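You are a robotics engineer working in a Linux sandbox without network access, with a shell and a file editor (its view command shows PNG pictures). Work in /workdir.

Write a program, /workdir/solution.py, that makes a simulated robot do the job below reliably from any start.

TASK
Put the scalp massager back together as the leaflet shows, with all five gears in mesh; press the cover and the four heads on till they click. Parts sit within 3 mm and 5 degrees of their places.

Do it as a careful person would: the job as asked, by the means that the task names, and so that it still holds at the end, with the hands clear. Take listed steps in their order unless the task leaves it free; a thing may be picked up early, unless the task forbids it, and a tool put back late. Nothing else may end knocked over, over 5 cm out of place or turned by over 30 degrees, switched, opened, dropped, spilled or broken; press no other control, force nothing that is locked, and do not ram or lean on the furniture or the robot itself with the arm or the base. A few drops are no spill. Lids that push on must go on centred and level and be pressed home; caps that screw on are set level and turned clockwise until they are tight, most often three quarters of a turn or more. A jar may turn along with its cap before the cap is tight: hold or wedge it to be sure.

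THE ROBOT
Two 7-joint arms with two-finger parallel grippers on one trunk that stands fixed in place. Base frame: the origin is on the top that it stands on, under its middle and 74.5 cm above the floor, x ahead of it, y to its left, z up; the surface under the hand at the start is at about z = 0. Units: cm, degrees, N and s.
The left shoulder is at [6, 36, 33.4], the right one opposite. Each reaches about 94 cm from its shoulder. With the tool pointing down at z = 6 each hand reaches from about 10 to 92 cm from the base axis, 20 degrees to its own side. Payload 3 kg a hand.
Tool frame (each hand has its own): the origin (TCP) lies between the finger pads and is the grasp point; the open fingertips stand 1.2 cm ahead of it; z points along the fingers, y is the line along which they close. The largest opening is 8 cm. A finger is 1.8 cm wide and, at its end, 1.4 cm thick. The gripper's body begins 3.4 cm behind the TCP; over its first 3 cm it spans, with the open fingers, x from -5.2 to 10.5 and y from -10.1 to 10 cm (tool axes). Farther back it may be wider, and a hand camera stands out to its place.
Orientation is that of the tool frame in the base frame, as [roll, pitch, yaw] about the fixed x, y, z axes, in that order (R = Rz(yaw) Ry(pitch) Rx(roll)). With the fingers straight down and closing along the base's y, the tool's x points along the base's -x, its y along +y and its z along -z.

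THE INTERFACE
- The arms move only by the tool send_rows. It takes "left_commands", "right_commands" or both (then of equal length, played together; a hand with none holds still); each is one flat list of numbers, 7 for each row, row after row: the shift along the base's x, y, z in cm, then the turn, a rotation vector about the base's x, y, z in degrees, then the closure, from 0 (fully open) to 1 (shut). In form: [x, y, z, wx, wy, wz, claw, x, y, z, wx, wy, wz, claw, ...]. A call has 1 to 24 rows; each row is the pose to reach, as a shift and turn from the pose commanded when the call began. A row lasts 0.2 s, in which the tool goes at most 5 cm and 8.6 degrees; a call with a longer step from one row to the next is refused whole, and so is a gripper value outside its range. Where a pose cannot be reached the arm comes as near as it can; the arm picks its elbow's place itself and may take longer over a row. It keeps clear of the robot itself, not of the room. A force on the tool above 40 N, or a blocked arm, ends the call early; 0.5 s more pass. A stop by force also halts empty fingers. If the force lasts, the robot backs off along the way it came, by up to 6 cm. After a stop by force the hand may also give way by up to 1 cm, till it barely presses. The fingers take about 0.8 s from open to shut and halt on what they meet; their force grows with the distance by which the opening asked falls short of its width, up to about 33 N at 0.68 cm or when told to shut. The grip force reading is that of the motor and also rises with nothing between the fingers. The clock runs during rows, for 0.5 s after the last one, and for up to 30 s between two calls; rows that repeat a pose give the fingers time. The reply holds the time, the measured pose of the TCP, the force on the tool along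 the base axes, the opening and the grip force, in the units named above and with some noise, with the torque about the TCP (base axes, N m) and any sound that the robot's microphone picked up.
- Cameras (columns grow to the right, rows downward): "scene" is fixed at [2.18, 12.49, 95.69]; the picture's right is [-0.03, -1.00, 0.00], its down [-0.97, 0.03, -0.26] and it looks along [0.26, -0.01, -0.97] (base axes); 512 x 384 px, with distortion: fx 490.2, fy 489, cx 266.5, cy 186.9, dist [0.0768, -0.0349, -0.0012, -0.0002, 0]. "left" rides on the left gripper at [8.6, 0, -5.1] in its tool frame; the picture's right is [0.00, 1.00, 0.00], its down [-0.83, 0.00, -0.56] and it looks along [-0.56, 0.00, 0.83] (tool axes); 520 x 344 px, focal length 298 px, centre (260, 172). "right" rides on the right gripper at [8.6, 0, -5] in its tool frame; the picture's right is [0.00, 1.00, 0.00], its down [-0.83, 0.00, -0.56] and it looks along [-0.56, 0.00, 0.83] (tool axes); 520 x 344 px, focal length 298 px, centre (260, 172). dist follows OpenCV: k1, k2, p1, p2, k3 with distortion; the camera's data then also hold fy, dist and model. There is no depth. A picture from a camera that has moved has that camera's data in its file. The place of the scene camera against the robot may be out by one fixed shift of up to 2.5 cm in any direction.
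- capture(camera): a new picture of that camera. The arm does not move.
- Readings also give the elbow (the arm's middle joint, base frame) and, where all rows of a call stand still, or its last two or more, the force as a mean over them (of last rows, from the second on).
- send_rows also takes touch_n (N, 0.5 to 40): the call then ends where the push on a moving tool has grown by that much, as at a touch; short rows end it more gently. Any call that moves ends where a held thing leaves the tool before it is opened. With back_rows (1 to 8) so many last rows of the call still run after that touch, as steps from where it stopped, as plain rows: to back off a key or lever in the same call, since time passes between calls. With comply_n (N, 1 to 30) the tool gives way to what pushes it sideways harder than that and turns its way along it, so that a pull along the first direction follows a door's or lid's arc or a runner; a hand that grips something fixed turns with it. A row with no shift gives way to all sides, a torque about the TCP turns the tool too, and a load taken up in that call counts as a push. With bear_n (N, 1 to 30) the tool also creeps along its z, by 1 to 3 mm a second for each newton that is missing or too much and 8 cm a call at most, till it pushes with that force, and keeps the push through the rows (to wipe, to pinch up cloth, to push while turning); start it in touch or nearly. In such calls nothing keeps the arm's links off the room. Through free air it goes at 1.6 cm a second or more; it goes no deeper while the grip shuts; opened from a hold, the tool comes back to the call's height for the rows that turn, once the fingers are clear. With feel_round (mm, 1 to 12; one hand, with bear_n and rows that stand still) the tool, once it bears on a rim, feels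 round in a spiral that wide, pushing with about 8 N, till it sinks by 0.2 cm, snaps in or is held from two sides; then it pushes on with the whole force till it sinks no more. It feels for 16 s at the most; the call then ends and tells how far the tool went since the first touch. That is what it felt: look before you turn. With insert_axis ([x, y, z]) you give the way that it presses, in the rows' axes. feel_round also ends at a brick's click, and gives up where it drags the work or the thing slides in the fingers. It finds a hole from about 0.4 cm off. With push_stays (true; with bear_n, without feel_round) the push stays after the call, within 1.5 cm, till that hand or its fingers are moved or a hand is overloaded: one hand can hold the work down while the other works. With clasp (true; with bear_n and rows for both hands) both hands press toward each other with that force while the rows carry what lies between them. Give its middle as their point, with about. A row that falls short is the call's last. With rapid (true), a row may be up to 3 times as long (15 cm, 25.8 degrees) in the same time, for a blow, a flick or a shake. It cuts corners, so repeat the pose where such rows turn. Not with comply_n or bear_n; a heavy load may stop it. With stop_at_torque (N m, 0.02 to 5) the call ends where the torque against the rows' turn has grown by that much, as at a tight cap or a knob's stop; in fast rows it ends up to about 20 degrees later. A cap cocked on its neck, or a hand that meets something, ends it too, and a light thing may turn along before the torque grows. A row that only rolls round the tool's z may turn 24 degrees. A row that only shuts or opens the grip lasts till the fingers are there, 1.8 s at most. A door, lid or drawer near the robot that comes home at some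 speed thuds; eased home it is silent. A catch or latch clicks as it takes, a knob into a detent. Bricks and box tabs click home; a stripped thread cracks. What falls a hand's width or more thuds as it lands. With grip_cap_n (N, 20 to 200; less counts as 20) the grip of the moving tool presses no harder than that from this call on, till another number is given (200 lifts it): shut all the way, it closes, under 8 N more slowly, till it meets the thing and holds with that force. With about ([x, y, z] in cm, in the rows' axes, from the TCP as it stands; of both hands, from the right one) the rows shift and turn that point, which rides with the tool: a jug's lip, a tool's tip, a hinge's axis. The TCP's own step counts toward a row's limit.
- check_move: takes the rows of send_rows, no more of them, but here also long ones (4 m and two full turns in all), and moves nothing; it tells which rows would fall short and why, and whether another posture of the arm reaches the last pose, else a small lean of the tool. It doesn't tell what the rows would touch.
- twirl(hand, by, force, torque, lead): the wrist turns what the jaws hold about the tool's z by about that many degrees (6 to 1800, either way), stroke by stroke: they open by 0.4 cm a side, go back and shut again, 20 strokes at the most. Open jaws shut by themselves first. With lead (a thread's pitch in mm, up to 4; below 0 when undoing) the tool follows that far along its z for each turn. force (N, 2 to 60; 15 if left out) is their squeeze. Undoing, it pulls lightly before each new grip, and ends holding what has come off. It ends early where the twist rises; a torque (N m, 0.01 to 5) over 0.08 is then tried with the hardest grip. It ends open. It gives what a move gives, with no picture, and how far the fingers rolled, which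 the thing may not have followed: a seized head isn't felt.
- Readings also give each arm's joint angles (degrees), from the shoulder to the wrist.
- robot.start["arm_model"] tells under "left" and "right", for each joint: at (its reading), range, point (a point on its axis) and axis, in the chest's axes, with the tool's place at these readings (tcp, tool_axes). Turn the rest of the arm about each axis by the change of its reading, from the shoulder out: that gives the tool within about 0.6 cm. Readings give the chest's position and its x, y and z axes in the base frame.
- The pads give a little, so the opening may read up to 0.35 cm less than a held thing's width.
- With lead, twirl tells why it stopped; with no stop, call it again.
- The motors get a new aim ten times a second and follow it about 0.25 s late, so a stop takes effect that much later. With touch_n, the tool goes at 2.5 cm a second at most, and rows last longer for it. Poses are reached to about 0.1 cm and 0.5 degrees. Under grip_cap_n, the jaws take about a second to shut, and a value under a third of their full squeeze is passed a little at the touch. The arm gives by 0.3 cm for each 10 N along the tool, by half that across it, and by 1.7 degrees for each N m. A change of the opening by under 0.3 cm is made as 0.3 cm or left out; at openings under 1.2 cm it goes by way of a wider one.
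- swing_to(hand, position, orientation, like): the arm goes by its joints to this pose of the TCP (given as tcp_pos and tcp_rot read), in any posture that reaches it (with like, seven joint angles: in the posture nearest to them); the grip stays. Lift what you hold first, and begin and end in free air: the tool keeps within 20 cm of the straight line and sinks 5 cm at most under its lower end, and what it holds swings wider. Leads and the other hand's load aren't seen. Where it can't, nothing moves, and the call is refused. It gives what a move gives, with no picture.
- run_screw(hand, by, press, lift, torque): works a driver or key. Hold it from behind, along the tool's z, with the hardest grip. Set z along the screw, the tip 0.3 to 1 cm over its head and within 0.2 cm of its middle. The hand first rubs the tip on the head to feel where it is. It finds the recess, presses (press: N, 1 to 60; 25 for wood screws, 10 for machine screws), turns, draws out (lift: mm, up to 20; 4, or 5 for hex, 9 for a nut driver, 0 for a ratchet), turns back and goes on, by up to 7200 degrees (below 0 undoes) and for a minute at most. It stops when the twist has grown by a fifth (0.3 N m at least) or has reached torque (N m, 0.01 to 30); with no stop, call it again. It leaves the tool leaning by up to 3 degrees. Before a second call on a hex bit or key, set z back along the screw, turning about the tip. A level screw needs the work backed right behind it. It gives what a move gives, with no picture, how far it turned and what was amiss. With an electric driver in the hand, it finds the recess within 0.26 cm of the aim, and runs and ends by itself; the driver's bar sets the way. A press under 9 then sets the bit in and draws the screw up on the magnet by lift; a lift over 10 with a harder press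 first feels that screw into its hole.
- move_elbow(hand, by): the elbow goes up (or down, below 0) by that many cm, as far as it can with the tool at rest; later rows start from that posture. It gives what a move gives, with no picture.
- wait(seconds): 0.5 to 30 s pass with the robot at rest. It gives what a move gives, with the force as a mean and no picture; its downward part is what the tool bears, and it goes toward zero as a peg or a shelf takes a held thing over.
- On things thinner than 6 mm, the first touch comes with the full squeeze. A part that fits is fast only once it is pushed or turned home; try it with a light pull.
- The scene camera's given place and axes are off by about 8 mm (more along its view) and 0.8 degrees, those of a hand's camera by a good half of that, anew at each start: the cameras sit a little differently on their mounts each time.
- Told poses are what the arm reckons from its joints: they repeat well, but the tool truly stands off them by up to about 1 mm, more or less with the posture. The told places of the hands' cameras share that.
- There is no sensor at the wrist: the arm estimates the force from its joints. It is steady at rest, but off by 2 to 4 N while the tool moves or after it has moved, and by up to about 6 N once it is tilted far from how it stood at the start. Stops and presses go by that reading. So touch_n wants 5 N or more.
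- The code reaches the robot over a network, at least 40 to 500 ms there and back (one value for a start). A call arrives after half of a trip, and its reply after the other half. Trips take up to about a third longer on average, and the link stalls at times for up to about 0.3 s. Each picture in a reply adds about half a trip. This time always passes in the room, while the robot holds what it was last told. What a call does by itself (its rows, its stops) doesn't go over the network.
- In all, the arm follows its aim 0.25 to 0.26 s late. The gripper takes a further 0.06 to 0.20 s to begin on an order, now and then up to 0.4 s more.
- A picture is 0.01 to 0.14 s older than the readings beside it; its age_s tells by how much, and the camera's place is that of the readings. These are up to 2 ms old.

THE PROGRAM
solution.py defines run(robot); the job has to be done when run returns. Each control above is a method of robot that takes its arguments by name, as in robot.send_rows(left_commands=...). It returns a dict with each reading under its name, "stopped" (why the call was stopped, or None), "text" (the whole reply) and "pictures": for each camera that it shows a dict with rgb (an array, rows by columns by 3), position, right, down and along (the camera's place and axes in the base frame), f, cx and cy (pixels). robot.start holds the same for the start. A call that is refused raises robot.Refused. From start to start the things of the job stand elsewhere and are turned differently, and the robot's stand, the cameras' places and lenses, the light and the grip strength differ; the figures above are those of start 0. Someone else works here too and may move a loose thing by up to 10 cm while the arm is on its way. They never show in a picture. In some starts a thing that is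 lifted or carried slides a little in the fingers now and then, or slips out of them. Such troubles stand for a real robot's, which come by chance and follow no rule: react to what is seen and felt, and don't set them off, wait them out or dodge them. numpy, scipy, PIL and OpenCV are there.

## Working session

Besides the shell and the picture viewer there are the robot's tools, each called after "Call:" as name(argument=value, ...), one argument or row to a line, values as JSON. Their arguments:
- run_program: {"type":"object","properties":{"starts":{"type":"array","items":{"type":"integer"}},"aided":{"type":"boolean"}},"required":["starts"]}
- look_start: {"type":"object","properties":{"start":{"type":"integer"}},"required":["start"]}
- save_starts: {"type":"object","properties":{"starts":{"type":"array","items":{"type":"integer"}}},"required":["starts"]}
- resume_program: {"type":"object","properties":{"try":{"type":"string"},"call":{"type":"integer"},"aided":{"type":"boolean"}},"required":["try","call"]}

Start 0 reads:
clock: 0.0
left_tcp_pos: [49.9, 44.84, 30.29]
left_tcp_rot: [-180.0, 0.1, -180.0]
left_contact_force: [0.0, 0.0, 0.0]
left_torque: [0.0, 0.0, 0.0]
left_gripper_width: 7.99
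left_grasp_force: 0.0
left_joint angles: [-11.9, -15.1, 0.6, 139.8, 0.2, 55.2, -11.6]
left_elbow: [5.7, 35.9, 66.1]
right_tcp_pos: [53.98, 1.02, 32.22]
right_tcp_rot: [180.0, 0.0, -180.0]
right_contact_force: [0.0, 0.0, 0.0]
right_torque: [0.0, 0.0, 0.0]
right_gripper_width: 7.99
right_grasp_force: 0.1
right_joint angles: [33.3, 10.4, 4.7, 106.6, -0.9, 63.1, 38.2]
right_elbow: [17.2, -27.89, 63.01]
chest position: [-0.0, -0.0, 33.39]
chest axes: [[1.0, 0.0004, 0.0], [-0.0004, 1.0, 0.0], [0.0, 0.0, 1.0]]
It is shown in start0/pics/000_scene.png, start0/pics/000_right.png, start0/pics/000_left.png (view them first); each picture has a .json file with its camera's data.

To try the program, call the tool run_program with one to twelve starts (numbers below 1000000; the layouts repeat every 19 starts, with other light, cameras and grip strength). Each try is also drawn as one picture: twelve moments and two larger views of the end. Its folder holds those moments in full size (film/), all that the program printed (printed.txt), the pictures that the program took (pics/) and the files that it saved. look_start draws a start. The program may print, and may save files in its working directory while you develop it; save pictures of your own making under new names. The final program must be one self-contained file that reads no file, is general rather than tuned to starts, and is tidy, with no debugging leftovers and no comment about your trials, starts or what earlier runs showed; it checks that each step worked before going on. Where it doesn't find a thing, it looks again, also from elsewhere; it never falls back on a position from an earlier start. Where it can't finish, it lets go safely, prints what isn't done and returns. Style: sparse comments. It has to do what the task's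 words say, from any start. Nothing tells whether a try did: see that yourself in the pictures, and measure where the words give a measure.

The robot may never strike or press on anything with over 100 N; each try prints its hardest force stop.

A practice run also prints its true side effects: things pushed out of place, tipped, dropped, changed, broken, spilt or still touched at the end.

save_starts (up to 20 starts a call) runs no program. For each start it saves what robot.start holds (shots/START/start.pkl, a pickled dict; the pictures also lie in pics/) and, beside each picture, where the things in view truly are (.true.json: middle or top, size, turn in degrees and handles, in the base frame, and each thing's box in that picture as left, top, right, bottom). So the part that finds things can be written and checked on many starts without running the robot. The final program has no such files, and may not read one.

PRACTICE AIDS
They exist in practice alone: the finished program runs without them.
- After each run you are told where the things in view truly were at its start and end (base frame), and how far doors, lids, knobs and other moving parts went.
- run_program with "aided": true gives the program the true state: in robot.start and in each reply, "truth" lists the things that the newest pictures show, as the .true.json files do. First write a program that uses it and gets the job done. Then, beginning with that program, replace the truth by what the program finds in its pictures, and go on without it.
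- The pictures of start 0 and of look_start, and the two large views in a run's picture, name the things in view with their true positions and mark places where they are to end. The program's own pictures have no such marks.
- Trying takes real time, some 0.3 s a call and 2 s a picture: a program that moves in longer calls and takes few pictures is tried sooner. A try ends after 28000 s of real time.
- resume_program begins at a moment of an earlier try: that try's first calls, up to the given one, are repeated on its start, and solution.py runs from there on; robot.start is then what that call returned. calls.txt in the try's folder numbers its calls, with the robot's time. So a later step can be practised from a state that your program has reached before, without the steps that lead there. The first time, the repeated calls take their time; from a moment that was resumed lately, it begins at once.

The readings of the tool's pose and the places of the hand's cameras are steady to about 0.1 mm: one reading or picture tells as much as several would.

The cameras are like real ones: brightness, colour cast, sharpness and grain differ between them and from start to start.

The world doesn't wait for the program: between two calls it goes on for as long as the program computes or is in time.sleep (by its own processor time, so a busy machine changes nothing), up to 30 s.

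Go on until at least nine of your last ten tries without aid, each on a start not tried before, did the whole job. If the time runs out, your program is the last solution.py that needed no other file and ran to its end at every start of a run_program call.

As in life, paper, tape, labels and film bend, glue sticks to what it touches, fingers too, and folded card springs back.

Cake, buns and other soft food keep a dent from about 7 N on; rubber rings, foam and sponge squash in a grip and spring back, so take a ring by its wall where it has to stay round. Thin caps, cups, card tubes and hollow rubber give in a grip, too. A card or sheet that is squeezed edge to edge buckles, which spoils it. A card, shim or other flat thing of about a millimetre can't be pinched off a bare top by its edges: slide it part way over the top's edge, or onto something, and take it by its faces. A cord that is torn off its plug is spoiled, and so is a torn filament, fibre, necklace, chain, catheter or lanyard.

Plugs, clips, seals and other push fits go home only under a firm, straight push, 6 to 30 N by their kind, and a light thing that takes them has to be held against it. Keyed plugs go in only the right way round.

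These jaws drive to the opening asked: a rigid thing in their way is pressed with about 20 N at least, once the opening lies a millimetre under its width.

```bash
cd /workdir; ls -laR . | head -50; cat start0/pics/*.json; nproc; free -g; python3 -V
```

```text
.:
total 16
drwxr-xr-x  4 agent agent 4096 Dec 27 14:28 .
drwxr-xr-x 22 root  root  4096 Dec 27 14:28 ..
drwxr-xr-x  2 agent agent 4096 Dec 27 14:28 pics
drwxr-xr-x  3 agent agent 4096 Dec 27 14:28 start0

./pics:
total 8
drwxr-xr-x 2 agent agent 4096 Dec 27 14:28 .
drwxr-xr-x 4 agent agent 4096 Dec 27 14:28 ..

./start0:
total 12
drwxr-xr-x 3 agent agent 4096 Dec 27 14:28 .
drwxr-xr-x 4 agent agent 4096 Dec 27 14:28 ..
drwxr-xr-x 2 agent agent 4096 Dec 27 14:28 pics

./start0/pics:
total 840
drwxr-xr-x 2 agent agent   4096 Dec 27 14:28 .
drwxr-xr-x 3 agent agent   4096 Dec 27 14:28 ..
-rw-r--r-- 1 agent agent    192 Jan  1  1970 000_left.json
-rw-r--r-- 1 agent agent 260946 Jan  1  1970 000_left.png
-rw-r--r-- 1 agent agent    191 Jan  1  1970 000_right.json
-rw-r--r-- 1 agent agent 292296 Jan  1  1970 000_right.png
-rw-r--r-- 1 agent agent    275 Jan  1  1970 000_scene.json
-rw-r--r-- 1 agent agent 280547 Jan  1  1970 000_scene.png
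{"position": [41.24, 44.87, 35.38], "right": [0.0007, 1.0, 0.0011], "down": [0.8258, -0.0012, 0.5638], "along": [0.5638, 0.0005, -0.8258], "f": 297.7, "cx": 260.0, "cy": 172.0, "age_s": 0.048}{"position": [45.4, 1.02, 37.34], "right": [-0.0007, 1.0, 0.0011], "down": [0.8269, -0.0001, 0.5623], "along": [0.5623, 0.0012, -0.8269], "f": 297.7, "cx": 260.0, "cy": 172.0, "age_s": 0.048}{"position": [2.18, 12.49, 95.69], "right": [-0.0293, -0.9996, 0.0], "down": [-0.9653, 0.0283, -0.2596], "along": [0.2594, -0.0076, -0.9657], "f": 490.2, "cx": 266.5, "cy": 186.9, "fy": 489.0, "dist": [0.0768, -0.0349, -0.0012, -0.0002, 0], "model": "radial", "age_s": 0.058}2
               total        used        free      shared  buff/cache   available
Mem:               3           0           3           0           0           3
Swap:              0           0           0
Python 3.13.15
```

View /workdir/start0/pics/000_scene.png

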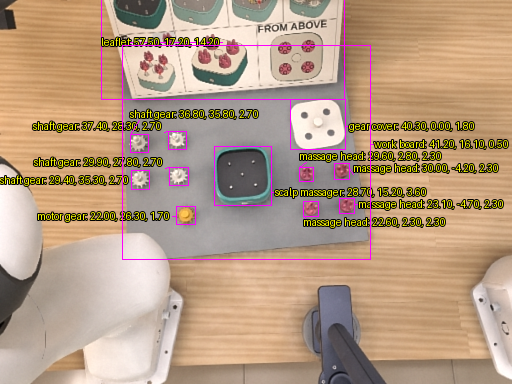

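View /workdir/start0/pics/000_right.png

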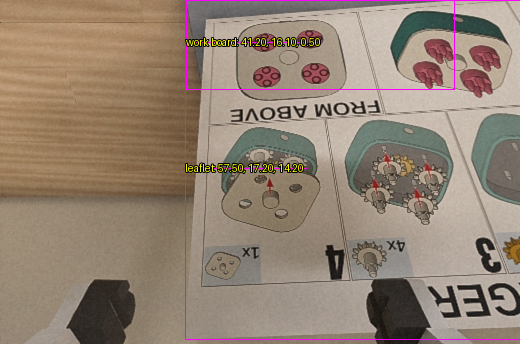

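View /workdir/start0/pics/000_left.png

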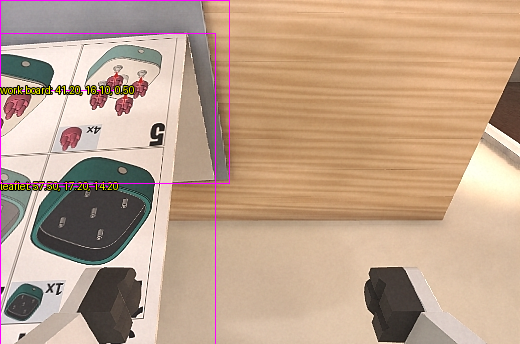

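Call:
save_starts(
  starts=[0,1,2,3,4,5,6,7,8,9,10,11,12,13,14,15,16,17,18],
)

```text
shots/0: start.pkl, pics/000_scene.true.json, pics/000_right.true.json, pics/000_left.true.json
shots/1: start.pkl, pics/000_scene.true.json, pics/000_right.true.json, pics/000_left.true.json
shots/2: start.pkl, pics/000_scene.true.json, pics/000_right.true.json, pics/000_left.true.json
shots/3: start.pkl, pics/000_scene.true.json, pics/000_right.true.json, pics/000_left.true.json
shots/4: start.pkl, pics/000_scene.true.json, pics/000_right.true.json, pics/000_left.true.json
shots/5: start.pkl, pics/000_scene.true.json, pics/000_right.true.json, pics/000_left.true.json
shots/6: start.pkl, pics/000_scene.true.json, pics/000_right.true.json, pics/000_left.true.json
shots/7: start.pkl, pics/000_scene.true.json, pics/000_right.true.json, pics/000_left.true.json
shots/8: start.pkl, pics/000_scene.true.json, pics/000_right.true.json, pics/000_left.true.json
shots/9: start.pkl, pics/000_scene.true.json, pics/000_right.true.json, pics/000_left.true.json
shots/10: start.pkl, pics/000_scene.true.json, pics/000_right.true.json, pics/000_left.true.json
shots/11: start.pkl, pics/000_scene.true.json, pics/000_right.true.json, pics/000_left.true.json
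shots/12: start.pkl, pics/000_scene.true.json, pics/000_right.true.json, pics/000_left.true.json
shots/13: start.pkl, pics/000_scene.true.json, pics/000_right.true.json, pics/000_left.true.json
shots/14: start.pkl, pics/000_scene.true.json, pics/000_right.true.json, pics/000_left.true.json
shots/15: start.pkl, pics/000_scene.true.json, pics/000_right.true.json, pics/000_left.true.json
shots/16: start.pkl, pics/000_scene.true.json, pics/000_right.true.json, pics/000_left.true.json
shots/17: start.pkl, pics/000_scene.true.json, pics/000_right.true.json, pics/000_left.true.json
shots/18: start.pkl, pics/000_scene.true.json, pics/000_right.true.json, pics/000_left.true.json
```

Call:
look_start(
  start=1,
)

```text
clock: 0.0
left_tcp_pos: [44.22, 32.02, 33.41]
left_tcp_rot: [180.0, 0.0, -180.0]
left_contact_force: [0.0, 0.0, 0.0]
left_torque: [0.0, 0.0, 0.0]
left_gripper_width: 8.02
left_grasp_force: 0.1
left_joint angles: [4.7, -29.0, 1.1, 147.3, 0.6, 61.7, 5.5]
left_elbow: [-2.1, 36.51, 65.0]
right_tcp_pos: [60.29, -11.3, 27.5]
right_tcp_rot: [-180.0, -0.1, -179.9]
right_contact_force: [0.0, 0.0, 0.0]
right_torque: [0.0, 0.0, 0.0]
right_gripper_width: 8.02
right_grasp_force: 0.1
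right_joint angles: [19.9, 11.5, 4.8, 112.3, -1.1, 56.2, 25.2]
right_elbow: [19.29, -30.5, 62.7]
chest position: [0.01, 0.02, 33.4]
chest axes: [[1.0, 0.0, 0.0], [0.0, 1.0, 0.0], [0.0, 0.0, 1.0]]
pictures: runs/002_start1/pics/000_scene.png, runs/002_start1/pics/000_right.png, runs/002_start1/pics/000_left.png
```

```bash
cd /workdir; ls shots/0 shots/0/pics; cat shots/0/pics/000_scene.true.json; echo; python3 -c "
import pickle
d=pickle.load(open('shots/0/start.pkl','rb'))
for k,v in d.items():
    if k!='pictures': print(k, v)
print({k:{a:(b if a!='rgb' else b.shape) for a,b in v.items()} for k,v in d['pictures'].items()})
"
python3 -c "
from PIL import Image
ims=[Image.open(f'shots/{i}/pics/000_scene.png') for i in range(19)]
for k in range(0,19,6):
    W=Image.new('RGB',(512*3,384*2))
    for j,im in enumerate(ims[k:k+6]): W.paste(im,((j%3)*512,(j//3)*384))
    W.save(f'pics/m{k}.png')
"; pip list 2>/dev/null
```

```text
shots/0:
pics
start.pkl

shots/0/pics:
000_left.json
000_left.png
000_left.true.json
000_right.json
000_right.png
000_right.true.json
000_scene.json
000_scene.png
000_scene.true.json
{"time_s": 0.0, "things": [{"name": "scalp massager", "centre": [28.7, 15.2, 3.6], "size": [10.4, 10.4, 5.4], "yaw": -86.0, "tilt": 0, "foot_top_z": [0.9, 6.3], "box": [214, 146, 271, 205]}, {"name": "motor gear", "centre": [22.0, 26.3, 1.7], "size": [3.6, 3.6, 1.7], "yaw": -79.0, "tilt": 0, "foot_top_z": [0.9, 2.6], "box": [176, 206, 195, 224]}, {"name": "shaft gear", "centre": [29.9, 27.8, 2.7], "size": [3.6, 3.6, 3.5], "yaw": -86.0, "tilt": 0, "foot_top_z": [0.9, 4.4], "box": [169, 167, 188, 185]}, {"name": "shaft gear", "centre": [29.4, 35.3, 2.7], "size": [3.6, 3.6, 3.5], "yaw": -75.0, "tilt": 0, "foot_top_z": [0.9, 4.4], "box": [131, 170, 149, 189]}, {"name": "shaft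 gear", "centre": [37.4, 28.3, 2.7], "size": [3.6, 3.6, 3.5], "yaw": -64.0, "tilt": 0, "foot_top_z": [0.9, 4.4], "box": [168, 131, 186, 149]}, {"name": "shaft gear", "centre": [36.8, 35.8, 2.7], "size": [3.6, 3.6, 3.5], "yaw": -53.0, "tilt": 0, "foot_top_z": [0.9, 4.4], "box": [130, 134, 148, 152]}, {"name": "gear cover", "centre": [40.3, 0.0, 1.8], "size": [10.2, 10.2, 1.8], "yaw": -82.0, "tilt": 0, "foot_top_z": [0.9, 2.7], "box": [290, 99, 345, 149]}, {"name": "massage head", "centre": [22.6, 2.3, 2.3], "size": [2.6, 2.6, 2.8], "yaw": -86.0, "tilt": 0, "foot_top_z": [0.9, 3.8], "box": [303, 201, 318, 216]}, {"name": "massage head", "centre": [23.1, -4.7, 2.3], "size": [2.6, 2.6, 2.8], "yaw": -66.0, "tilt": 0, "foot_top_z": [0.9, 3.8], "box": [339, 198, 354, 213]}, {"name": "massage head", "centre": [29.6, 2.8, 2.3], "size": [2.6, 2.6, 2.8], "yaw": -46.0, "tilt": 0, "foot_top_z": [0.9, 3.8], "box": [299, 167, 313, 181]}, {"name": "massage head", "centre": [30.0, -4.2, 2.3], "size": [2.6, 2.6, 2.8], "yaw": -26.0, "tilt": 0, "foot_top_z": [0.9, 3.8], "box": [334, 163, 349, 179]}, {"name": "leaflet", "centre": [57.5, 17.2, 14.2], "size": [42.0, 19.3, 26.5], "yaw": -86.0, "tilt": 0, "foot_top_z": [0.9, 27.4], "box": [101, -13, 344, 99]}, {"name": "work board", "centre": [41.2, 16.1, 0.5], "size": [46.0, 53.0, 0.9], "yaw": -86.0, "tilt": 0, "foot_top_z": [0.0, 0.9], "box": [122, 45, 370, 259]}]}
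stopped None
text clock: 0.0
left_tcp_pos: [49.9, 44.84, 30.29]
left_tcp_rot: [-180.0, 0.1, -180.0]
left_contact_force: [0.0, 0.0, 0.0]
left_torque: [0.0, 0.0, 0.0]
left_gripper_width: 7.99
left_grasp_force: 0.0
left_joint angles: [-11.9, -15.1, 0.6, 139.8, 0.2, 55.2, -11.6]
left_elbow: [5.7, 35.9, 66.1]
right_tcp_pos: [53.98, 1.02, 32.22]
right_tcp_rot: [180.0, 0.0, -180.0]
right_contact_force: [0.0, 0.0, 0.0]
right_torque: [0.0, 0.0, 0.0]
right_gripper_width: 7.99
right_grasp_force: 0.1
right_joint angles: [33.3, 10.4, 4.7, 106.6, -0.9, 63.1, 38.2]
right_elbow: [17.2, -27.89, 63.01]
chest position: [-0.0, -0.0, 33.39]
chest axes: [[1.0, 0.0004, 0.0], [-0.0004, 1.0, 0.0], [0.0, 0.0, 1.0]]
clock 0.0
left_tcp_pos [49.9, 44.84, 30.29]
left_tcp_rot [-180.0, 0.1, -180.0]
left_contact_force [0.0, 0.0, 0.0]
left_torque [0.0, 0.0, 0.0]
left_gripper_width 7.99
left_grasp_force 0.0
left_joint angles [-11.9, -15.1, 0.6, 139.8, 0.2, 55.2, -11.6]
left_elbow [5.7, 35.9, 66.1]
right_tcp_pos [53.98, 1.02, 32.22]
right_tcp_rot [180.0, 0.0, -180.0]
right_contact_force [0.0, 0.0, 0.0]
right_torque [0.0, 0.0, 0.0]
right_gripper_width 7.99
right_grasp_force 0.1
right_joint angles [33.3, 10.4, 4.7, 106.6, -0.9, 63.1, 38.2]
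right_elbow [17.2, -27.89, 63.01]
chest position [-0.0, -0.0, 33.39]
chest axes [[1.0, 0.0004, 0.0], [-0.0004, 1.0, 0.0], [0.0, 0.0, 1.0]]
arm_model {'left': {'at': [-11.94, -15.13, 0.56, 139.83, 0.19, 55.23, -11.55], 'range': [[-164.0, 164.0], [-99.0, 99.0], [-164.0, 164.0], [6.0, 174.0], [-164.0, 164.0], [-33.0, 179.0], [-209.0, 119.0]], 'point': [[6.0, 36.0, 0.0], [6.0, 36.0, 0.0], [-2.07, 34.29, 30.51], [5.74, 35.86, 32.66], [41.28, 43.07, 17.59], [41.28, 43.07, 17.59], [49.92, 44.82, 6.9]], 'axis': [[0.0, 0.0, -1.0], [-0.2068, 0.9784, 0.0], [0.2554, 0.054, -0.9653], [-0.1976, 0.9803, 0.0026], [-0.8057, -0.1639, 0.5692], [-0.1994, 0.9799, -0.0001], [-0.0012, -0.0001, 1.0]], 'slides': [False, False, False, False, False, False, False], 'tcp': [49.93, 44.82, -3.1], 'tool_axes': [[-1.0, 0.0009, -0.0012], [0.0009, 1.0, 0.0001], [0.0012, 0.0001, -1.0]]}, 'right': {'at': [33.26, 10.43, 4.67, 106.57, -0.92, 63.06, 38.25], 'range': [[-164.0, 164.0], [-99.0, 99.0], [-164.0, 164.0], [6.0, 174.0], [-164.0, 164.0], [-33.0, 179.0], [-209.0, 119.0]], 'point': [[6.0, -36.0, 0.0], [6.0, -36.0, 0.0], [10.78, -32.86, 31.08], [17.18, -27.87, 29.59], [47.06, -4.45, 19.54], [47.06, -4.45, 19.54], [53.97, 1.0, 8.83]], 'axis': [[0.0, 0.0, 1.0], [-0.5484, 0.8362, 0.0], [0.1513, 0.0992, 0.9835], [-0.6135, 0.7895, 0.0147], [0.6997, 0.5522, -0.4533], [-0.6193, 0.7851, 0.0004], [-0.0005, 0.0001, -1.0]], 'slides': [False, False, False, False, False, False, False], 'tcp': [53.96, 1.0, -1.17], 'tool_axes': [[-1.0, -0.0004, 0.0005], [-0.0004, 1.0, 0.0001], [-0.0005, 0.0001, -1.0]]}}
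{'scene': {'position': array([ 2.18, 12.49, 95.69]), 'right': array([-0.0293, -0.9996,  0.    ]), 'down': array([-0.9653,  0.0283, -0.2596]), 'along': array([ 0.2594, -0.0076, -0.9657]), 'f': 490.2, 'cx': 266.5, 'cy': 186.9, 'fy': 489.0, 'dist': array([ 0.0768, -0.0349, -0.0012, -0.0002,  0.    ]), 'model': 'radial', 'age_s': 0.058, 'rgb': (384, 512, 3)}, 'right': {'position': array([45.4 ,  1.02, 37.34]), 'right': array([-7.0e-04,  1.0e+00,  1.1e-03]), 'down': array([ 8.269e-01, -1.000e-04,  5.623e-01]), 'along': array([ 0.5623,  0.0012, -0.8269]), 'f': 297.7, 'cx': 260.0, 'cy': 172.0, 'age_s': 0.048, 'rgb': (344, 520, 3)}, 'left': {'position': array([41.24, 44.87, 35.38]), 'right': array([7.0e-04, 1.0e+00, 1.1e-03]), 'down': array([ 0.8258, -0.0012,  0.5638]), 'along': array([ 5.638e-01,  5.000e-04, -8.258e-01]), 'f': 297.7, 'cx': 260.0, 'cy': 172.0, 'age_s': 0.048, 'rgb': (344, 520, 3)}}
```

View /workdir/pics/m0.png

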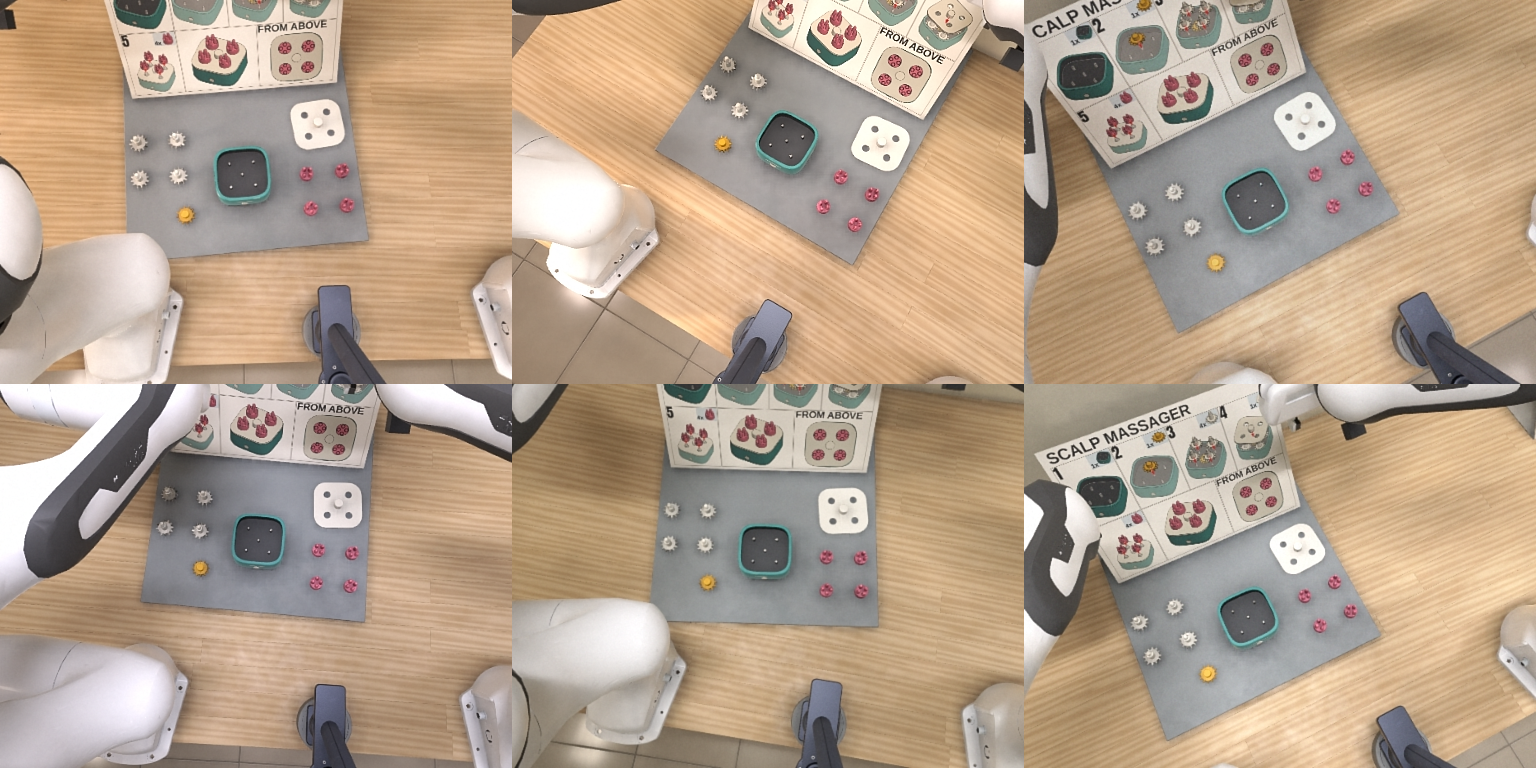

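View /workdir/pics/m6.png

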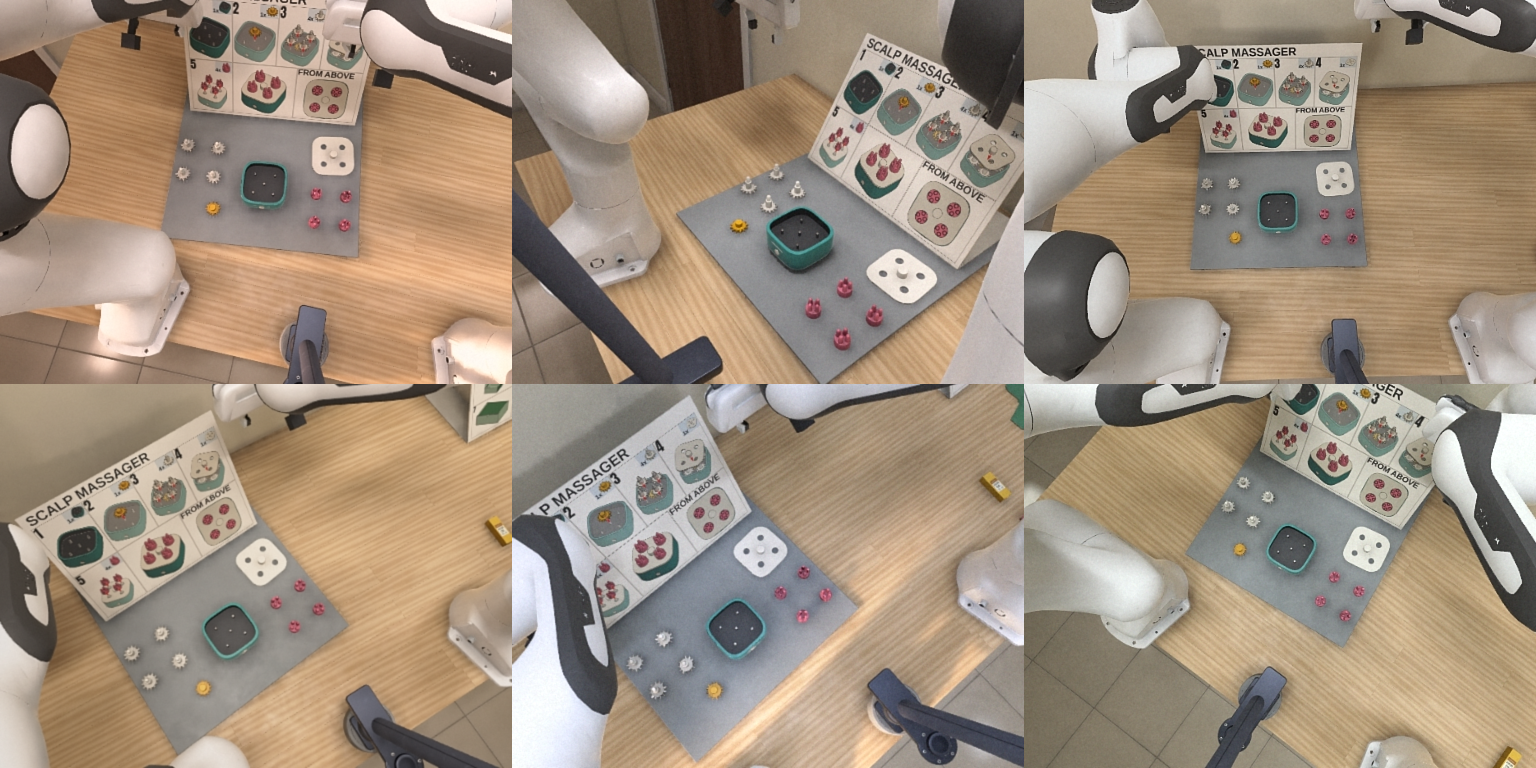

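View /workdir/pics/m12.png

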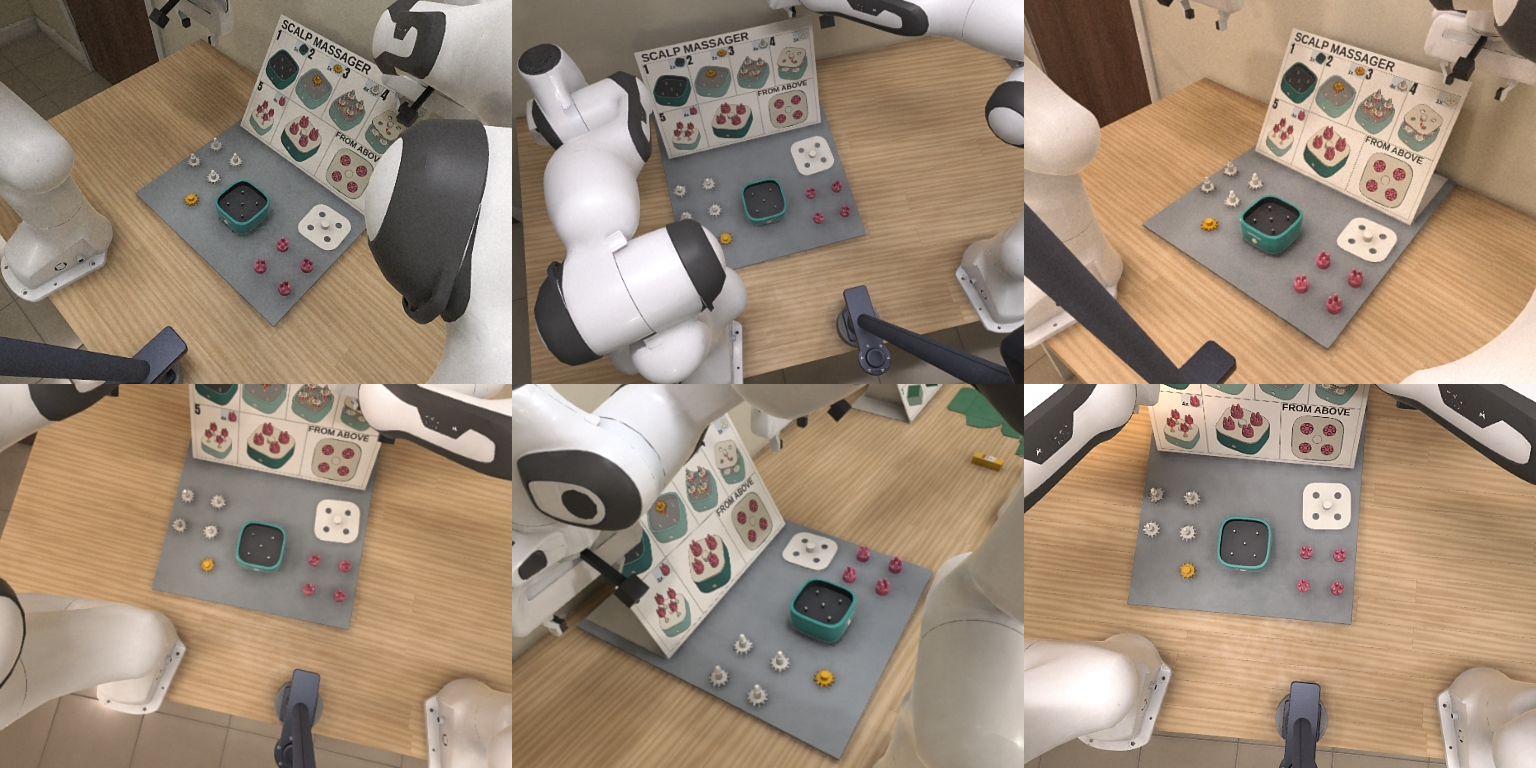

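```bash
cd /workdir; python3 -c "
import json,pickle,numpy as np
for i in range(19):
    t=json.load(open(f'shots/{i}/pics/000_scene.true.json'))['things']
    d=pickle.load(open(f'shots/{i}/start.pkl','rb'))
    print(i,'L',d['left_tcp_pos'],'R',d['right_tcp_pos'],d['pictures']['scene']['position'], d['chest position'])
    print('   ',' | '.join(f\"{x['name'][:2]}{x['name'].split()[-1][0]} {x['centre'][0]:.1f},{x['centre'][1]:.1f},{x['centre'][2]:.1f} {x['yaw']:.0f}\" for x in t))
"; python3 -c "import cv2,scipy,numpy;print(cv2.__version__,scipy.__version__,numpy.__version__)"
```

```text
0 L [49.9, 44.84, 30.29] R [53.98, 1.02, 32.22] [ 2.18 12.49 95.69] [-0.0, -0.0, 33.39]
    scm 28.7,15.2,3.6 -86 | mog 22.0,26.3,1.7 -79 | shg 29.9,27.8,2.7 -86 | shg 29.4,35.3,2.7 -75 | shg 37.4,28.3,2.7 -64 | shg 36.8,35.8,2.7 -53 | gec 40.3,0.0,1.8 -82 | mah 22.6,2.3,2.3 -86 | mah 23.1,-4.7,2.3 -66 | mah 29.6,2.8,2.3 -46 | mah 30.0,-4.2,2.3 -26 | lel 57.5,17.2,14.2 -86 | wob 41.2,16.1,0.5 -86
1 L [44.22, 32.02, 33.41] R [60.29, -11.3, 27.5] [ 6.25 -0.2  94.38] [0.01, 0.02, 33.4]
    scm 35.2,14.4,3.6 -91 | mog 29.4,26.0,1.7 -84 | shg 37.4,26.9,2.7 -91 | shg 37.5,34.4,2.7 -80 | shg 44.9,26.8,2.7 -69 | shg 45.0,34.3,2.7 -58 | gec 45.5,-1.8,1.8 -87 | mah 28.0,2.0,2.3 -91 | mah 27.9,-5.0,2.3 -71 | mah 35.0,1.9,2.3 -51 | mah 34.9,-5.1,2.3 -31 | lel 64.1,13.9,14.2 -91 | wob 47.7,14.2,0.5 -91
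2 L [52.4, 40.24, 37.08] R [61.04, -3.8, 27.18] [15.96 17.19 96.45] [-0.02, -0.01, 33.4]
    scm 34.6,14.9,3.6 -90 | mog 28.6,26.4,1.7 -83 | shg 36.6,27.4,2.7 -90 | shg 36.5,34.9,2.7 -79 | shg 44.1,27.5,2.7 -68 | shg 44.0,35.0,2.7 -57 | gec 45.2,-1.0,1.8 -86 | mah 27.7,2.4,2.3 -90 | mah 27.7,-4.6,2.3 -70 | mah 34.7,2.4,2.3 -50 | mah 34.7,-4.6,2.3 -30 | lel 63.5,15.1,14.2 -90 | wob 47.1,15.0,0.5 -90
3 L [43.45, 31.08, 35.36] R [48.46, -2.41, 37.11] [ 8.92 10.92 94.36] [-0.02, -0.01, 33.39]
    scm 34.6,14.4,3.6 -92 | mog 29.0,26.1,1.7 -85 | shg 37.0,26.9,2.7 -92 | shg 37.3,34.4,2.7 -81 | shg 44.5,26.6,2.7 -70 | shg 44.8,34.1,2.7 -59 | gec 44.6,-1.9,1.8 -88 | mah 27.2,2.2,2.3 -92 | mah 27.0,-4.8,2.3 -72 | mah 34.2,1.9,2.3 -52 | mah 34.0,-5.1,2.3 -32 | lel 63.5,13.5,14.2 -92 | wob 47.1,14.0,0.5 -92
4 L [43.16, 44.35, 37.05] R [55.05, -8.05, 35.62] [ 3.63  9.03 97.68] [0.01, -0.0, 33.41]
    scm 30.6,15.0,3.6 -83 | mog 23.2,25.6,1.7 -76 | shg 31.0,27.6,2.7 -83 | shg 30.1,35.1,2.7 -72 | shg 38.5,28.6,2.7 -61 | shg 37.5,36.0,2.7 -50 | gec 43.1,0.4,1.8 -79 | mah 25.3,1.7,2.3 -83 | mah 26.2,-5.3,2.3 -63 | mah 32.2,2.6,2.3 -43 | mah 33.1,-4.4,2.3 -23 | lel 59.3,18.6,14.2 -83 | wob 43.0,16.6,0.5 -83
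5 L [49.88, 40.55, 26.19] R [53.33, -9.47, 31.74] [ 9.6  19.4  96.59] [0.0, 0.02, 33.41]
    scm 34.7,14.4,3.6 -91 | mog 28.8,26.0,1.7 -84 | shg 36.8,26.9,2.7 -91 | shg 37.0,34.4,2.7 -80 | shg 44.3,26.8,2.7 -69 | shg 44.5,34.3,2.7 -58 | gec 44.9,-1.7,1.8 -87 | mah 27.5,2.0,2.3 -91 | mah 27.4,-5.0,2.3 -71 | mah 34.5,1.9,2.3 -51 | mah 34.4,-5.1,2.3 -31 | lel 63.5,14.0,14.2 -91 | wob 47.2,14.2,0.5 -91
6 L [53.0, 41.24, 26.69] R [48.5, -1.3, 35.19] [ 3.52  7.8  93.11] [-0.01, 0.0, 33.4]
    scm 32.1,15.2,3.6 -84 | mog 25.0,26.0,1.7 -77 | shg 32.9,27.8,2.7 -84 | shg 32.1,35.3,2.7 -73 | shg 40.3,28.6,2.7 -62 | shg 39.6,36.0,2.7 -51 | gec 44.2,0.3,1.8 -80 | mah 26.5,2.0,2.3 -84 | mah 27.2,-4.9,2.3 -64 | mah 33.4,2.7,2.3 -44 | mah 34.1,-4.2,2.3 -24 | lel 60.9,18.1,14.2 -84 | wob 44.6,16.4,0.5 -84
7 L [46.95, 48.02, 28.89] R [62.16, -0.6, 31.64] [ -4.31 -34.45  68.82] [0.0, -0.0, 33.41]
    scm 32.6,15.0,3.6 -88 | mog 26.1,26.3,1.7 -81 | shg 34.1,27.6,2.7 -88 | shg 33.8,35.1,2.7 -77 | shg 41.6,27.9,2.7 -66 | shg 41.3,35.4,2.7 -55 | gec 43.8,-0.5,1.8 -84 | mah 26.1,2.2,2.3 -88 | mah 26.4,-4.8,2.3 -68 | mah 33.1,2.5,2.3 -48 | mah 33.4,-4.5,2.3 -28 | lel 61.5,16.2,14.2 -88 | wob 45.1,15.5,0.5 -88
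8 L [53.23, 35.82, 26.88] R [65.68, -13.22, 35.18] [ 5.88  9.73 99.84] [0.0, -0.01, 33.41]
    scm 34.3,14.3,3.6 -91 | mog 28.4,25.9,1.7 -84 | shg 36.4,26.8,2.7 -91 | shg 36.5,34.3,2.7 -80 | shg 43.9,26.7,2.7 -69 | shg 44.0,34.2,2.7 -58 | gec 44.5,-1.8,1.8 -87 | mah 27.1,1.9,2.3 -91 | mah 27.0,-5.1,2.3 -71 | mah 34.1,1.8,2.3 -51 | mah 34.0,-5.2,2.3 -31 | lel 63.1,13.9,14.2 -91 | wob 46.8,14.1,0.5 -91
9 L [47.86, 47.18, 29.4] R [58.58, -10.01, 32.4] [  9.16  20.03 101.05] [-0.02, 0.02, 33.4]
    scm 31.4,15.2,3.6 -84 | mog 24.3,26.0,1.7 -77 | shg 32.2,27.8,2.7 -84 | shg 31.4,35.3,2.7 -73 | shg 39.6,28.6,2.7 -62 | shg 38.9,36.0,2.7 -51 | gec 43.4,0.3,1.8 -80 | mah 25.7,2.1,2.3 -84 | mah 26.4,-4.9,2.3 -64 | mah 32.6,2.7,2.3 -44 | mah 33.3,-4.2,2.3 -24 | lel 60.1,18.0,14.2 -84 | wob 43.8,16.4,0.5 -84
10 L [49.12, 36.65, 32.45] R [53.07, -10.77, 33.22] [12.93 18.18 97.74] [-0.0, 0.01, 33.39]
    scm 32.4,14.5,3.6 -87 | mog 25.9,25.7,1.7 -80 | shg 33.8,27.1,2.7 -87 | shg 33.5,34.6,2.7 -76 | shg 41.3,27.5,2.7 -65 | shg 40.9,34.9,2.7 -54 | gec 43.7,-1.0,1.8 -83 | mah 26.1,1.7,2.3 -87 | mah 26.4,-5.3,2.3 -67 | mah 33.1,2.0,2.3 -47 | mah 33.4,-5.0,2.3 -27 | lel 61.3,15.9,14.2 -87 | wob 44.9,15.1,0.5 -87
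11 L [48.34, 35.08, 32.53] R [55.04, -5.59, 34.2] [14.51  2.53 95.5 ] [-0.02, -0.02, 33.39]
    scm 32.3,14.4,3.6 -85 | mog 25.4,25.3,1.7 -78 | shg 33.2,27.0,2.7 -85 | shg 32.6,34.5,2.7 -74 | shg 40.7,27.7,2.7 -63 | shg 40.1,35.2,2.7 -52 | gec 44.2,-0.6,1.8 -81 | mah 26.5,1.3,2.3 -85 | mah 27.1,-5.6,2.3 -65 | mah 33.4,2.0,2.3 -45 | mah 34.1,-5.0,2.3 -25 | lel 61.1,16.9,14.2 -85 | wob 44.8,15.5,0.5 -85
12 L [51.38, 43.18, 28.13] R [63.94, -7.03, 26.9] [  1.9  -23.43  82.03] [0.01, -0.01, 33.4]
    scm 35.8,14.3,3.6 -90 | mog 29.7,25.8,1.7 -83 | shg 37.7,26.8,2.7 -90 | shg 37.7,34.3,2.7 -79 | shg 45.2,26.9,2.7 -68 | shg 45.2,34.4,2.7 -57 | gec 46.3,-1.6,1.8 -86 | mah 28.8,1.8,2.3 -90 | mah 28.9,-5.2,2.3 -70 | mah 35.8,1.8,2.3 -50 | mah 35.9,-5.2,2.3 -30 | lel 64.7,14.4,14.2 -90 | wob 48.3,14.4,0.5 -90
13 L [47.61, 47.39, 28.34] R [63.91, -3.43, 36.42] [-10.78  20.74 130.04] [-0.02, -0.01, 33.42]
    scm 34.1,14.9,3.6 -88 | mog 27.8,26.2,1.7 -81 | shg 35.7,27.5,2.7 -88 | shg 35.5,35.0,2.7 -77 | shg 43.2,27.7,2.7 -66 | shg 43.0,35.2,2.7 -55 | gec 45.2,-0.7,1.8 -84 | mah 27.6,2.2,2.3 -88 | mah 27.8,-4.8,2.3 -68 | mah 34.6,2.4,2.3 -48 | mah 34.8,-4.6,2.3 -28 | lel 63.0,15.9,14.2 -88 | wob 46.6,15.3,0.5 -88
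14 L [50.65, 44.97, 32.71] R [65.21, -7.56, 29.22] [-13.24 -27.57  70.11] [-0.0, 0.01, 33.4]
    scm 35.0,14.7,3.6 -89 | mog 28.8,26.1,1.7 -82 | shg 36.8,27.2,2.7 -89 | shg 36.7,34.7,2.7 -78 | shg 44.3,27.3,2.7 -67 | shg 44.2,34.8,2.7 -56 | gec 45.7,-1.2,1.8 -85 | mah 28.1,2.1,2.3 -89 | mah 28.2,-4.9,2.3 -69 | mah 35.1,2.2,2.3 -49 | mah 35.2,-4.8,2.3 -29 | lel 63.8,15.0,14.2 -89 | wob 47.5,14.8,0.5 -89
15 L [51.25, 39.11, 32.88] R [55.98, -3.31, 26.28] [ 9.06  7.94 94.04] [0.01, -0.02, 33.39]
    scm 31.8,14.8,3.6 -90 | mog 25.8,26.3,1.7 -83 | shg 33.8,27.3,2.7 -90 | shg 33.7,34.8,2.7 -79 | shg 41.3,27.3,2.7 -68 | shg 41.2,34.8,2.7 -57 | gec 42.4,-1.2,1.8 -86 | mah 24.9,2.2,2.3 -90 | mah 24.9,-4.8,2.3 -70 | mah 31.9,2.3,2.3 -50 | mah 31.9,-4.7,2.3 -30 | lel 60.7,14.9,14.2 -90 | wob 44.3,14.8,0.5 -90
16 L [50.42, 46.67, 27.12] R [48.52, -0.98, 27.81] [ 7.39 73.28 77.08] [-0.01, 0.0, 33.38]
    scm 32.4,14.4,3.6 -88 | mog 26.0,25.7,1.7 -81 | shg 34.0,27.0,2.7 -88 | shg 33.7,34.5,2.7 -77 | shg 41.5,27.2,2.7 -66 | shg 41.2,34.7,2.7 -55 | gec 43.4,-1.2,1.8 -84 | mah 25.8,1.7,2.3 -88 | mah 26.0,-5.3,2.3 -68 | mah 32.7,1.9,2.3 -48 | mah 33.0,-5.1,2.3 -28 | lel 61.2,15.3,14.2 -88 | wob 44.9,14.8,0.5 -88
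17 L [46.79, 35.03, 30.8] R [55.3, -8.42, 34.23] [13.23  3.68 97.49] [0.01, 0.01, 33.39]
    scm 32.9,14.4,3.6 -90 | mog 26.9,25.9,1.7 -83 | shg 34.9,26.9,2.7 -90 | shg 34.9,34.4,2.7 -79 | shg 42.4,26.9,2.7 -68 | shg 42.4,34.4,2.7 -57 | gec 43.5,-1.6,1.8 -86 | mah 26.0,1.9,2.3 -90 | mah 26.0,-5.1,2.3 -70 | mah 33.0,1.9,2.3 -50 | mah 33.0,-5.1,2.3 -30 | lel 61.8,14.5,14.2 -90 | wob 45.4,14.4,0.5 -90
18 L [47.35, 47.66, 34.11] R [48.54, -0.1, 31.69] [ 3.54 -2.53 94.87] [0.01, 0.01, 33.41]
    scm 28.8,14.4,3.6 -88 | mog 22.3,25.6,1.7 -81 | shg 30.3,26.9,2.7 -88 | shg 30.0,34.4,2.7 -77 | shg 37.8,27.2,2.7 -66 | shg 37.5,34.7,2.7 -55 | gec 39.9,-1.2,1.8 -84 | mah 22.3,1.6,2.3 -88 | mah 22.5,-5.4,2.3 -68 | mah 29.3,1.9,2.3 -48 | mah 29.5,-5.1,2.3 -28 | lel 57.6,15.5,14.2 -88 | wob 41.3,14.9,0.5 -88
4.12.0 1.16.1 2.3.5
```

```bash
cd /workdir; cat > lib.py <<'EOF'
import numpy as np, cv2, pickle
from scipy.spatial.transform import Rotation as Rot
def rpy(r): return Rot.from_euler('xyz', r, degrees=True)
def tool(yaw=0, lean=0):
    # lean>0: fingers point forward
    return Rot.from_euler('z', yaw, degrees=True)*Rot.from_euler('y', -lean, degrees=True)*rpy([180,0,180])
class Arm:
    def __init__(s, robot, side):
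        s.r=robot; s.side=side; s.last=robot.start; s.claw=0.0
        s.claw=max(0,1-s.last[side+'_gripper_width']/8) if s.last[side+'_gripper_width']<7.9 else 0
        if s.last[side+'_grasp_force']>3: s.claw=1.0
    @property
    def pos(s): return np.array(s.last[s.side+'_tcp_pos'],float)
    @property
    def R(s): return rpy(s.last[s.side+'_tcp_rot'])
    def rows(s, rows, **kw):
        s.last=s.r.send_rows(**{s.side+'_commands':[float(v) for r in rows for v in r]}, **kw)
        return s.last
    def move(s, pos=None, R=None, claw=None, step=3.5, hold=0, **kw):
        if claw is not None: s.claw=claw
        d=np.zeros(3) if pos is None else np.array(pos,float)-s.pos
        w=np.zeros(3) if R is None else (R*s.R.inv()).as_rotvec(degrees=True)
        n=int(max(1,np.ceil(np.linalg.norm(d)/step),np.ceil(np.linalg.norm(w)/8)))
        k=int(np.ceil(n/(24-hold)))
        m=int(np.ceil(n/k))
        for j in range(k):
            rows=[[*(d/k*(i+1)/m),*(w/k*(i+1)/m),s.claw] for i in range(m)]
            if j==k-1: rows+=[rows[-1]]*hold
            s.rows(rows,**kw)
            if s.last['stopped']: print('STOP',s.last['stopped']); break
        return s.last
    def look(s,name=None):
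        r=s.r.capture(camera=s.side)
        p=r['pictures'][s.side]
        if name: pickle.dump(dict(pic=p,tcp=s.pos,rot=s.last[s.side+'_tcp_rot'],truth=r.get('truth')),open(name+'.pkl','wb'))
        return p
EOF
cat > solution.py <<'EOF'
import sys; sys.path.insert(0,'/workdir')
from lib import *
def run(robot):
    L=Arm(robot,'left'); R=Arm(robot,'right')
    r=R.move([40,-10,32],tool())
    print(r['text']); print(r.keys(), r['pictures'].keys())
    r=L.move([35,40,32],tool())
    L.move([38,27,28],tool(0,20)); L.look('a1')
    L.move([38,12,28],tool(0,20)); L.look('a2')
    L.move([38,27,18],tool(0,20)); L.look('a3')
    L.move([38,12,18],tool(0,20)); L.look('a4')
    L.move([28.7,15.2,12],tool()); L.look('a5')
    L.move([28.7,15.2,9],tool()); L.look('a6')
    L.move([34,15.2,12],tool(0,-30)); L.look('a7')
    L.move([29.9,27.8,12],tool()); L.look('a8')
    L.move([29.9,27.8,6],tool()); L.look('a9')
    L.move([22,26.3,6],tool()); L.look('a10')
    L.move([30,40,25],tool())
    R.move([26,0,12],tool()); R.look('b1')
    R.move([29.6,2.8,6],tool()); R.look('b2')
    R.move([39,0,8],tool()); R.look('b3')
    R.move([38,5,26],tool(0,20)); R.look('b4')
    R.move([38,5,18],tool(0,20)); R.look('b5')
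    print(robot.capture(camera='scene')['text'])
EOF
```

```text
(no output)
```

Call:
run_program(
  starts=[0],
)

```text
start 0: the program ran to its end; ended at 47 s after 34 calls; force stops 0; side effects: none; picture: runs/003_start0/film.png
truly, at the start (base frame, cm): scalp massager middle [28.7, 15.2, 3.6], turned -86.0 degrees; motor gear middle [22.0, 26.3, 1.7], turned -79.0 degrees; shaft gear middle [29.9, 27.8, 2.7], turned -86.0 degrees; shaft gear middle [29.4, 35.3, 2.7], turned -75.0 degrees; shaft gear middle [37.4, 28.3, 2.7], turned -64.0 degrees; shaft gear middle [36.8, 35.8, 2.7], turned -53.0 degrees; gear cover middle [40.3, 0.0, 1.8], turned -82.0 degrees; massage head middle [22.6, 2.3, 2.3], turned -86.0 degrees; massage head middle [23.1, -4.7, 2.3], turned -66.0 degrees; massage head middle [29.6, 2.8, 2.3], turned -46.0 degrees; massage head middle [30.0, -4.2, 2.3], turned -26.0 degrees; leaflet middle [57.5, 17.2, 14.2], turned -86.0 degrees; work board middle [41.2, 16.1, 0.5], turned -86.0 degrees
truly, at the end (base frame, cm): scalp massager middle [28.7, 15.2, 3.6], turned -86.0 degrees; motor gear middle [22.0, 26.3, 1.7], turned -79.0 degrees; shaft gear middle [29.9, 27.8, 2.7], turned -86.0 degrees; shaft gear middle [29.4, 35.3, 2.7], turned -75.0 degrees; shaft gear middle [37.4, 28.3, 2.7], turned -64.0 degrees; shaft gear middle [36.8, 35.8, 2.7], turned -53.0 degrees; gear cover middle [40.3, 0.0, 1.8], turned -82.0 degrees; massage head middle [22.6, 2.3, 2.3], turned -86.0 degrees; massage head middle [23.1, -4.7, 2.3], turned -66.0 degrees; massage head middle [29.6, 2.8, 2.3], turned -46.0 degrees; massage head middle [30.0, -4.2, 2.3], turned -26.0 degrees; work board middle [41.2, 16.1, 0.5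], turned -86.0 degrees; leaflet middle [57.5, 17.2, 14.2], turned -86.0 degrees
clock: 2.0
left_tcp_pos: [49.92, 44.82, 30.29]
left_tcp_rot: [-180.0, 0.0, -180.0]
left_contact_force: [0.5, 0.0, 0.3]
left_torque: [0.08, 0.12, -0.01]
left_gripper_width: 7.99
left_grasp_force: 0.1
left_joint angles: [-11.9, -15.1, 0.6, 139.8, 0.2, 55.3, -11.5]
left_elbow: [5.7, 35.9, 66.1]
right_tcp_pos: [39.96, -10.05, 31.98]
right_tcp_rot: [179.9, 0.1, -179.9]
right_contact_force: [1.6, 0.2, -2.3]
right_torque: [0.12, 0.17, 0.02]
right_gripper_width: 7.99
right_grasp_force: 0.0
right_joint angles: [32.5, -20.1, 4.6, 141.9, 1.9, 58.0, 35.8]
right_elbow: [3.0, -37.09, 65.9]
right joints allow a turn about the tool's z of: [90.0, -290.0]
chest position: [-0.0, -0.0, 33.39]
chest axes: [[1.0, -0.0001, 0.0], [0.0001, 1.0, 0.0], [0.0, 0.0, 1.0]]
dict_keys(['stopped', 'text', 'clock', 'left_tcp_pos', 'left_tcp_rot', 'left_contact_force', 'left_torque', 'left_gripper_width', 'left_grasp_force', 'left_joint angles', 'left_elbow', 'right_tcp_pos', 'right_tcp_rot', 'right_contact_force', 'right_torque', 'right_gripper_width', 'right_grasp_force', 'right_joint angles', 'right_elbow', "right joints allow a turn about the tool's z of", 'chest position', 'chest axes', 'pictures']) dict_keys([])
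taken
```

```bash
cd /workdir; ls -R runs/003_start0 | head -80; cat runs/003_start0/calls.txt | head -20
```

```text
runs/003_start0:
a1.pkl
a10.pkl
a2.pkl
a3.pkl
a4.pkl
a5.pkl
a6.pkl
a7.pkl
a8.pkl
a9.pkl
b1.pkl
b2.pkl
b3.pkl
b4.pkl
b5.pkl
calls.txt
film
film.png
pics
printed.txt
solution.py

runs/003_start0/film:
00_0s.png
01_6s.png
02_12s.png
03_17s.png
04_23s.png
05_28s.png
06_28s.png
07_34s.png
08_40s.png
09_45s.png
10_46s.png
11_47s.png

runs/003_start0/pics:
000_left.json
000_left.png
000_right.json
000_right.png
000_scene.json
000_scene.png
005_left.json
005_left.png
007_left.json
007_left.png
010_left.json
010_left.png
012_left.json
012_left.png
015_left.json
015_left.png
017_left.json
017_left.png
019_left.json
019_left.png
022_left.json
022_left.png
024_left.json
024_left.png
027_left.json
027_left.png
031_right.json
031_right.png
033_right.json
033_right.png
035_right.json
035_right.png
038_right.json
038_right.png
040_right.json
040_right.png
042_scene.json
042_scene.png
1 2.0 s send_rows
2 4.0 s send_rows
3 5.9 s send_rows
4 6.4 s capture
5 8.7 s send_rows
6 9.3 s capture
7 11.9 s send_rows
8 12.5 s capture
9 14.8 s send_rows
10 15.3 s capture
11 17.4 s send_rows
12 17.9 s capture
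13 19.4 s send_rows
14 19.9 s capture
15 22.1 s send_rows
16 22.6 s capture
17 25.0 s send_rows
18 25.5 s capture
19 27.1 s send_rows
20 27.7 s capture
```

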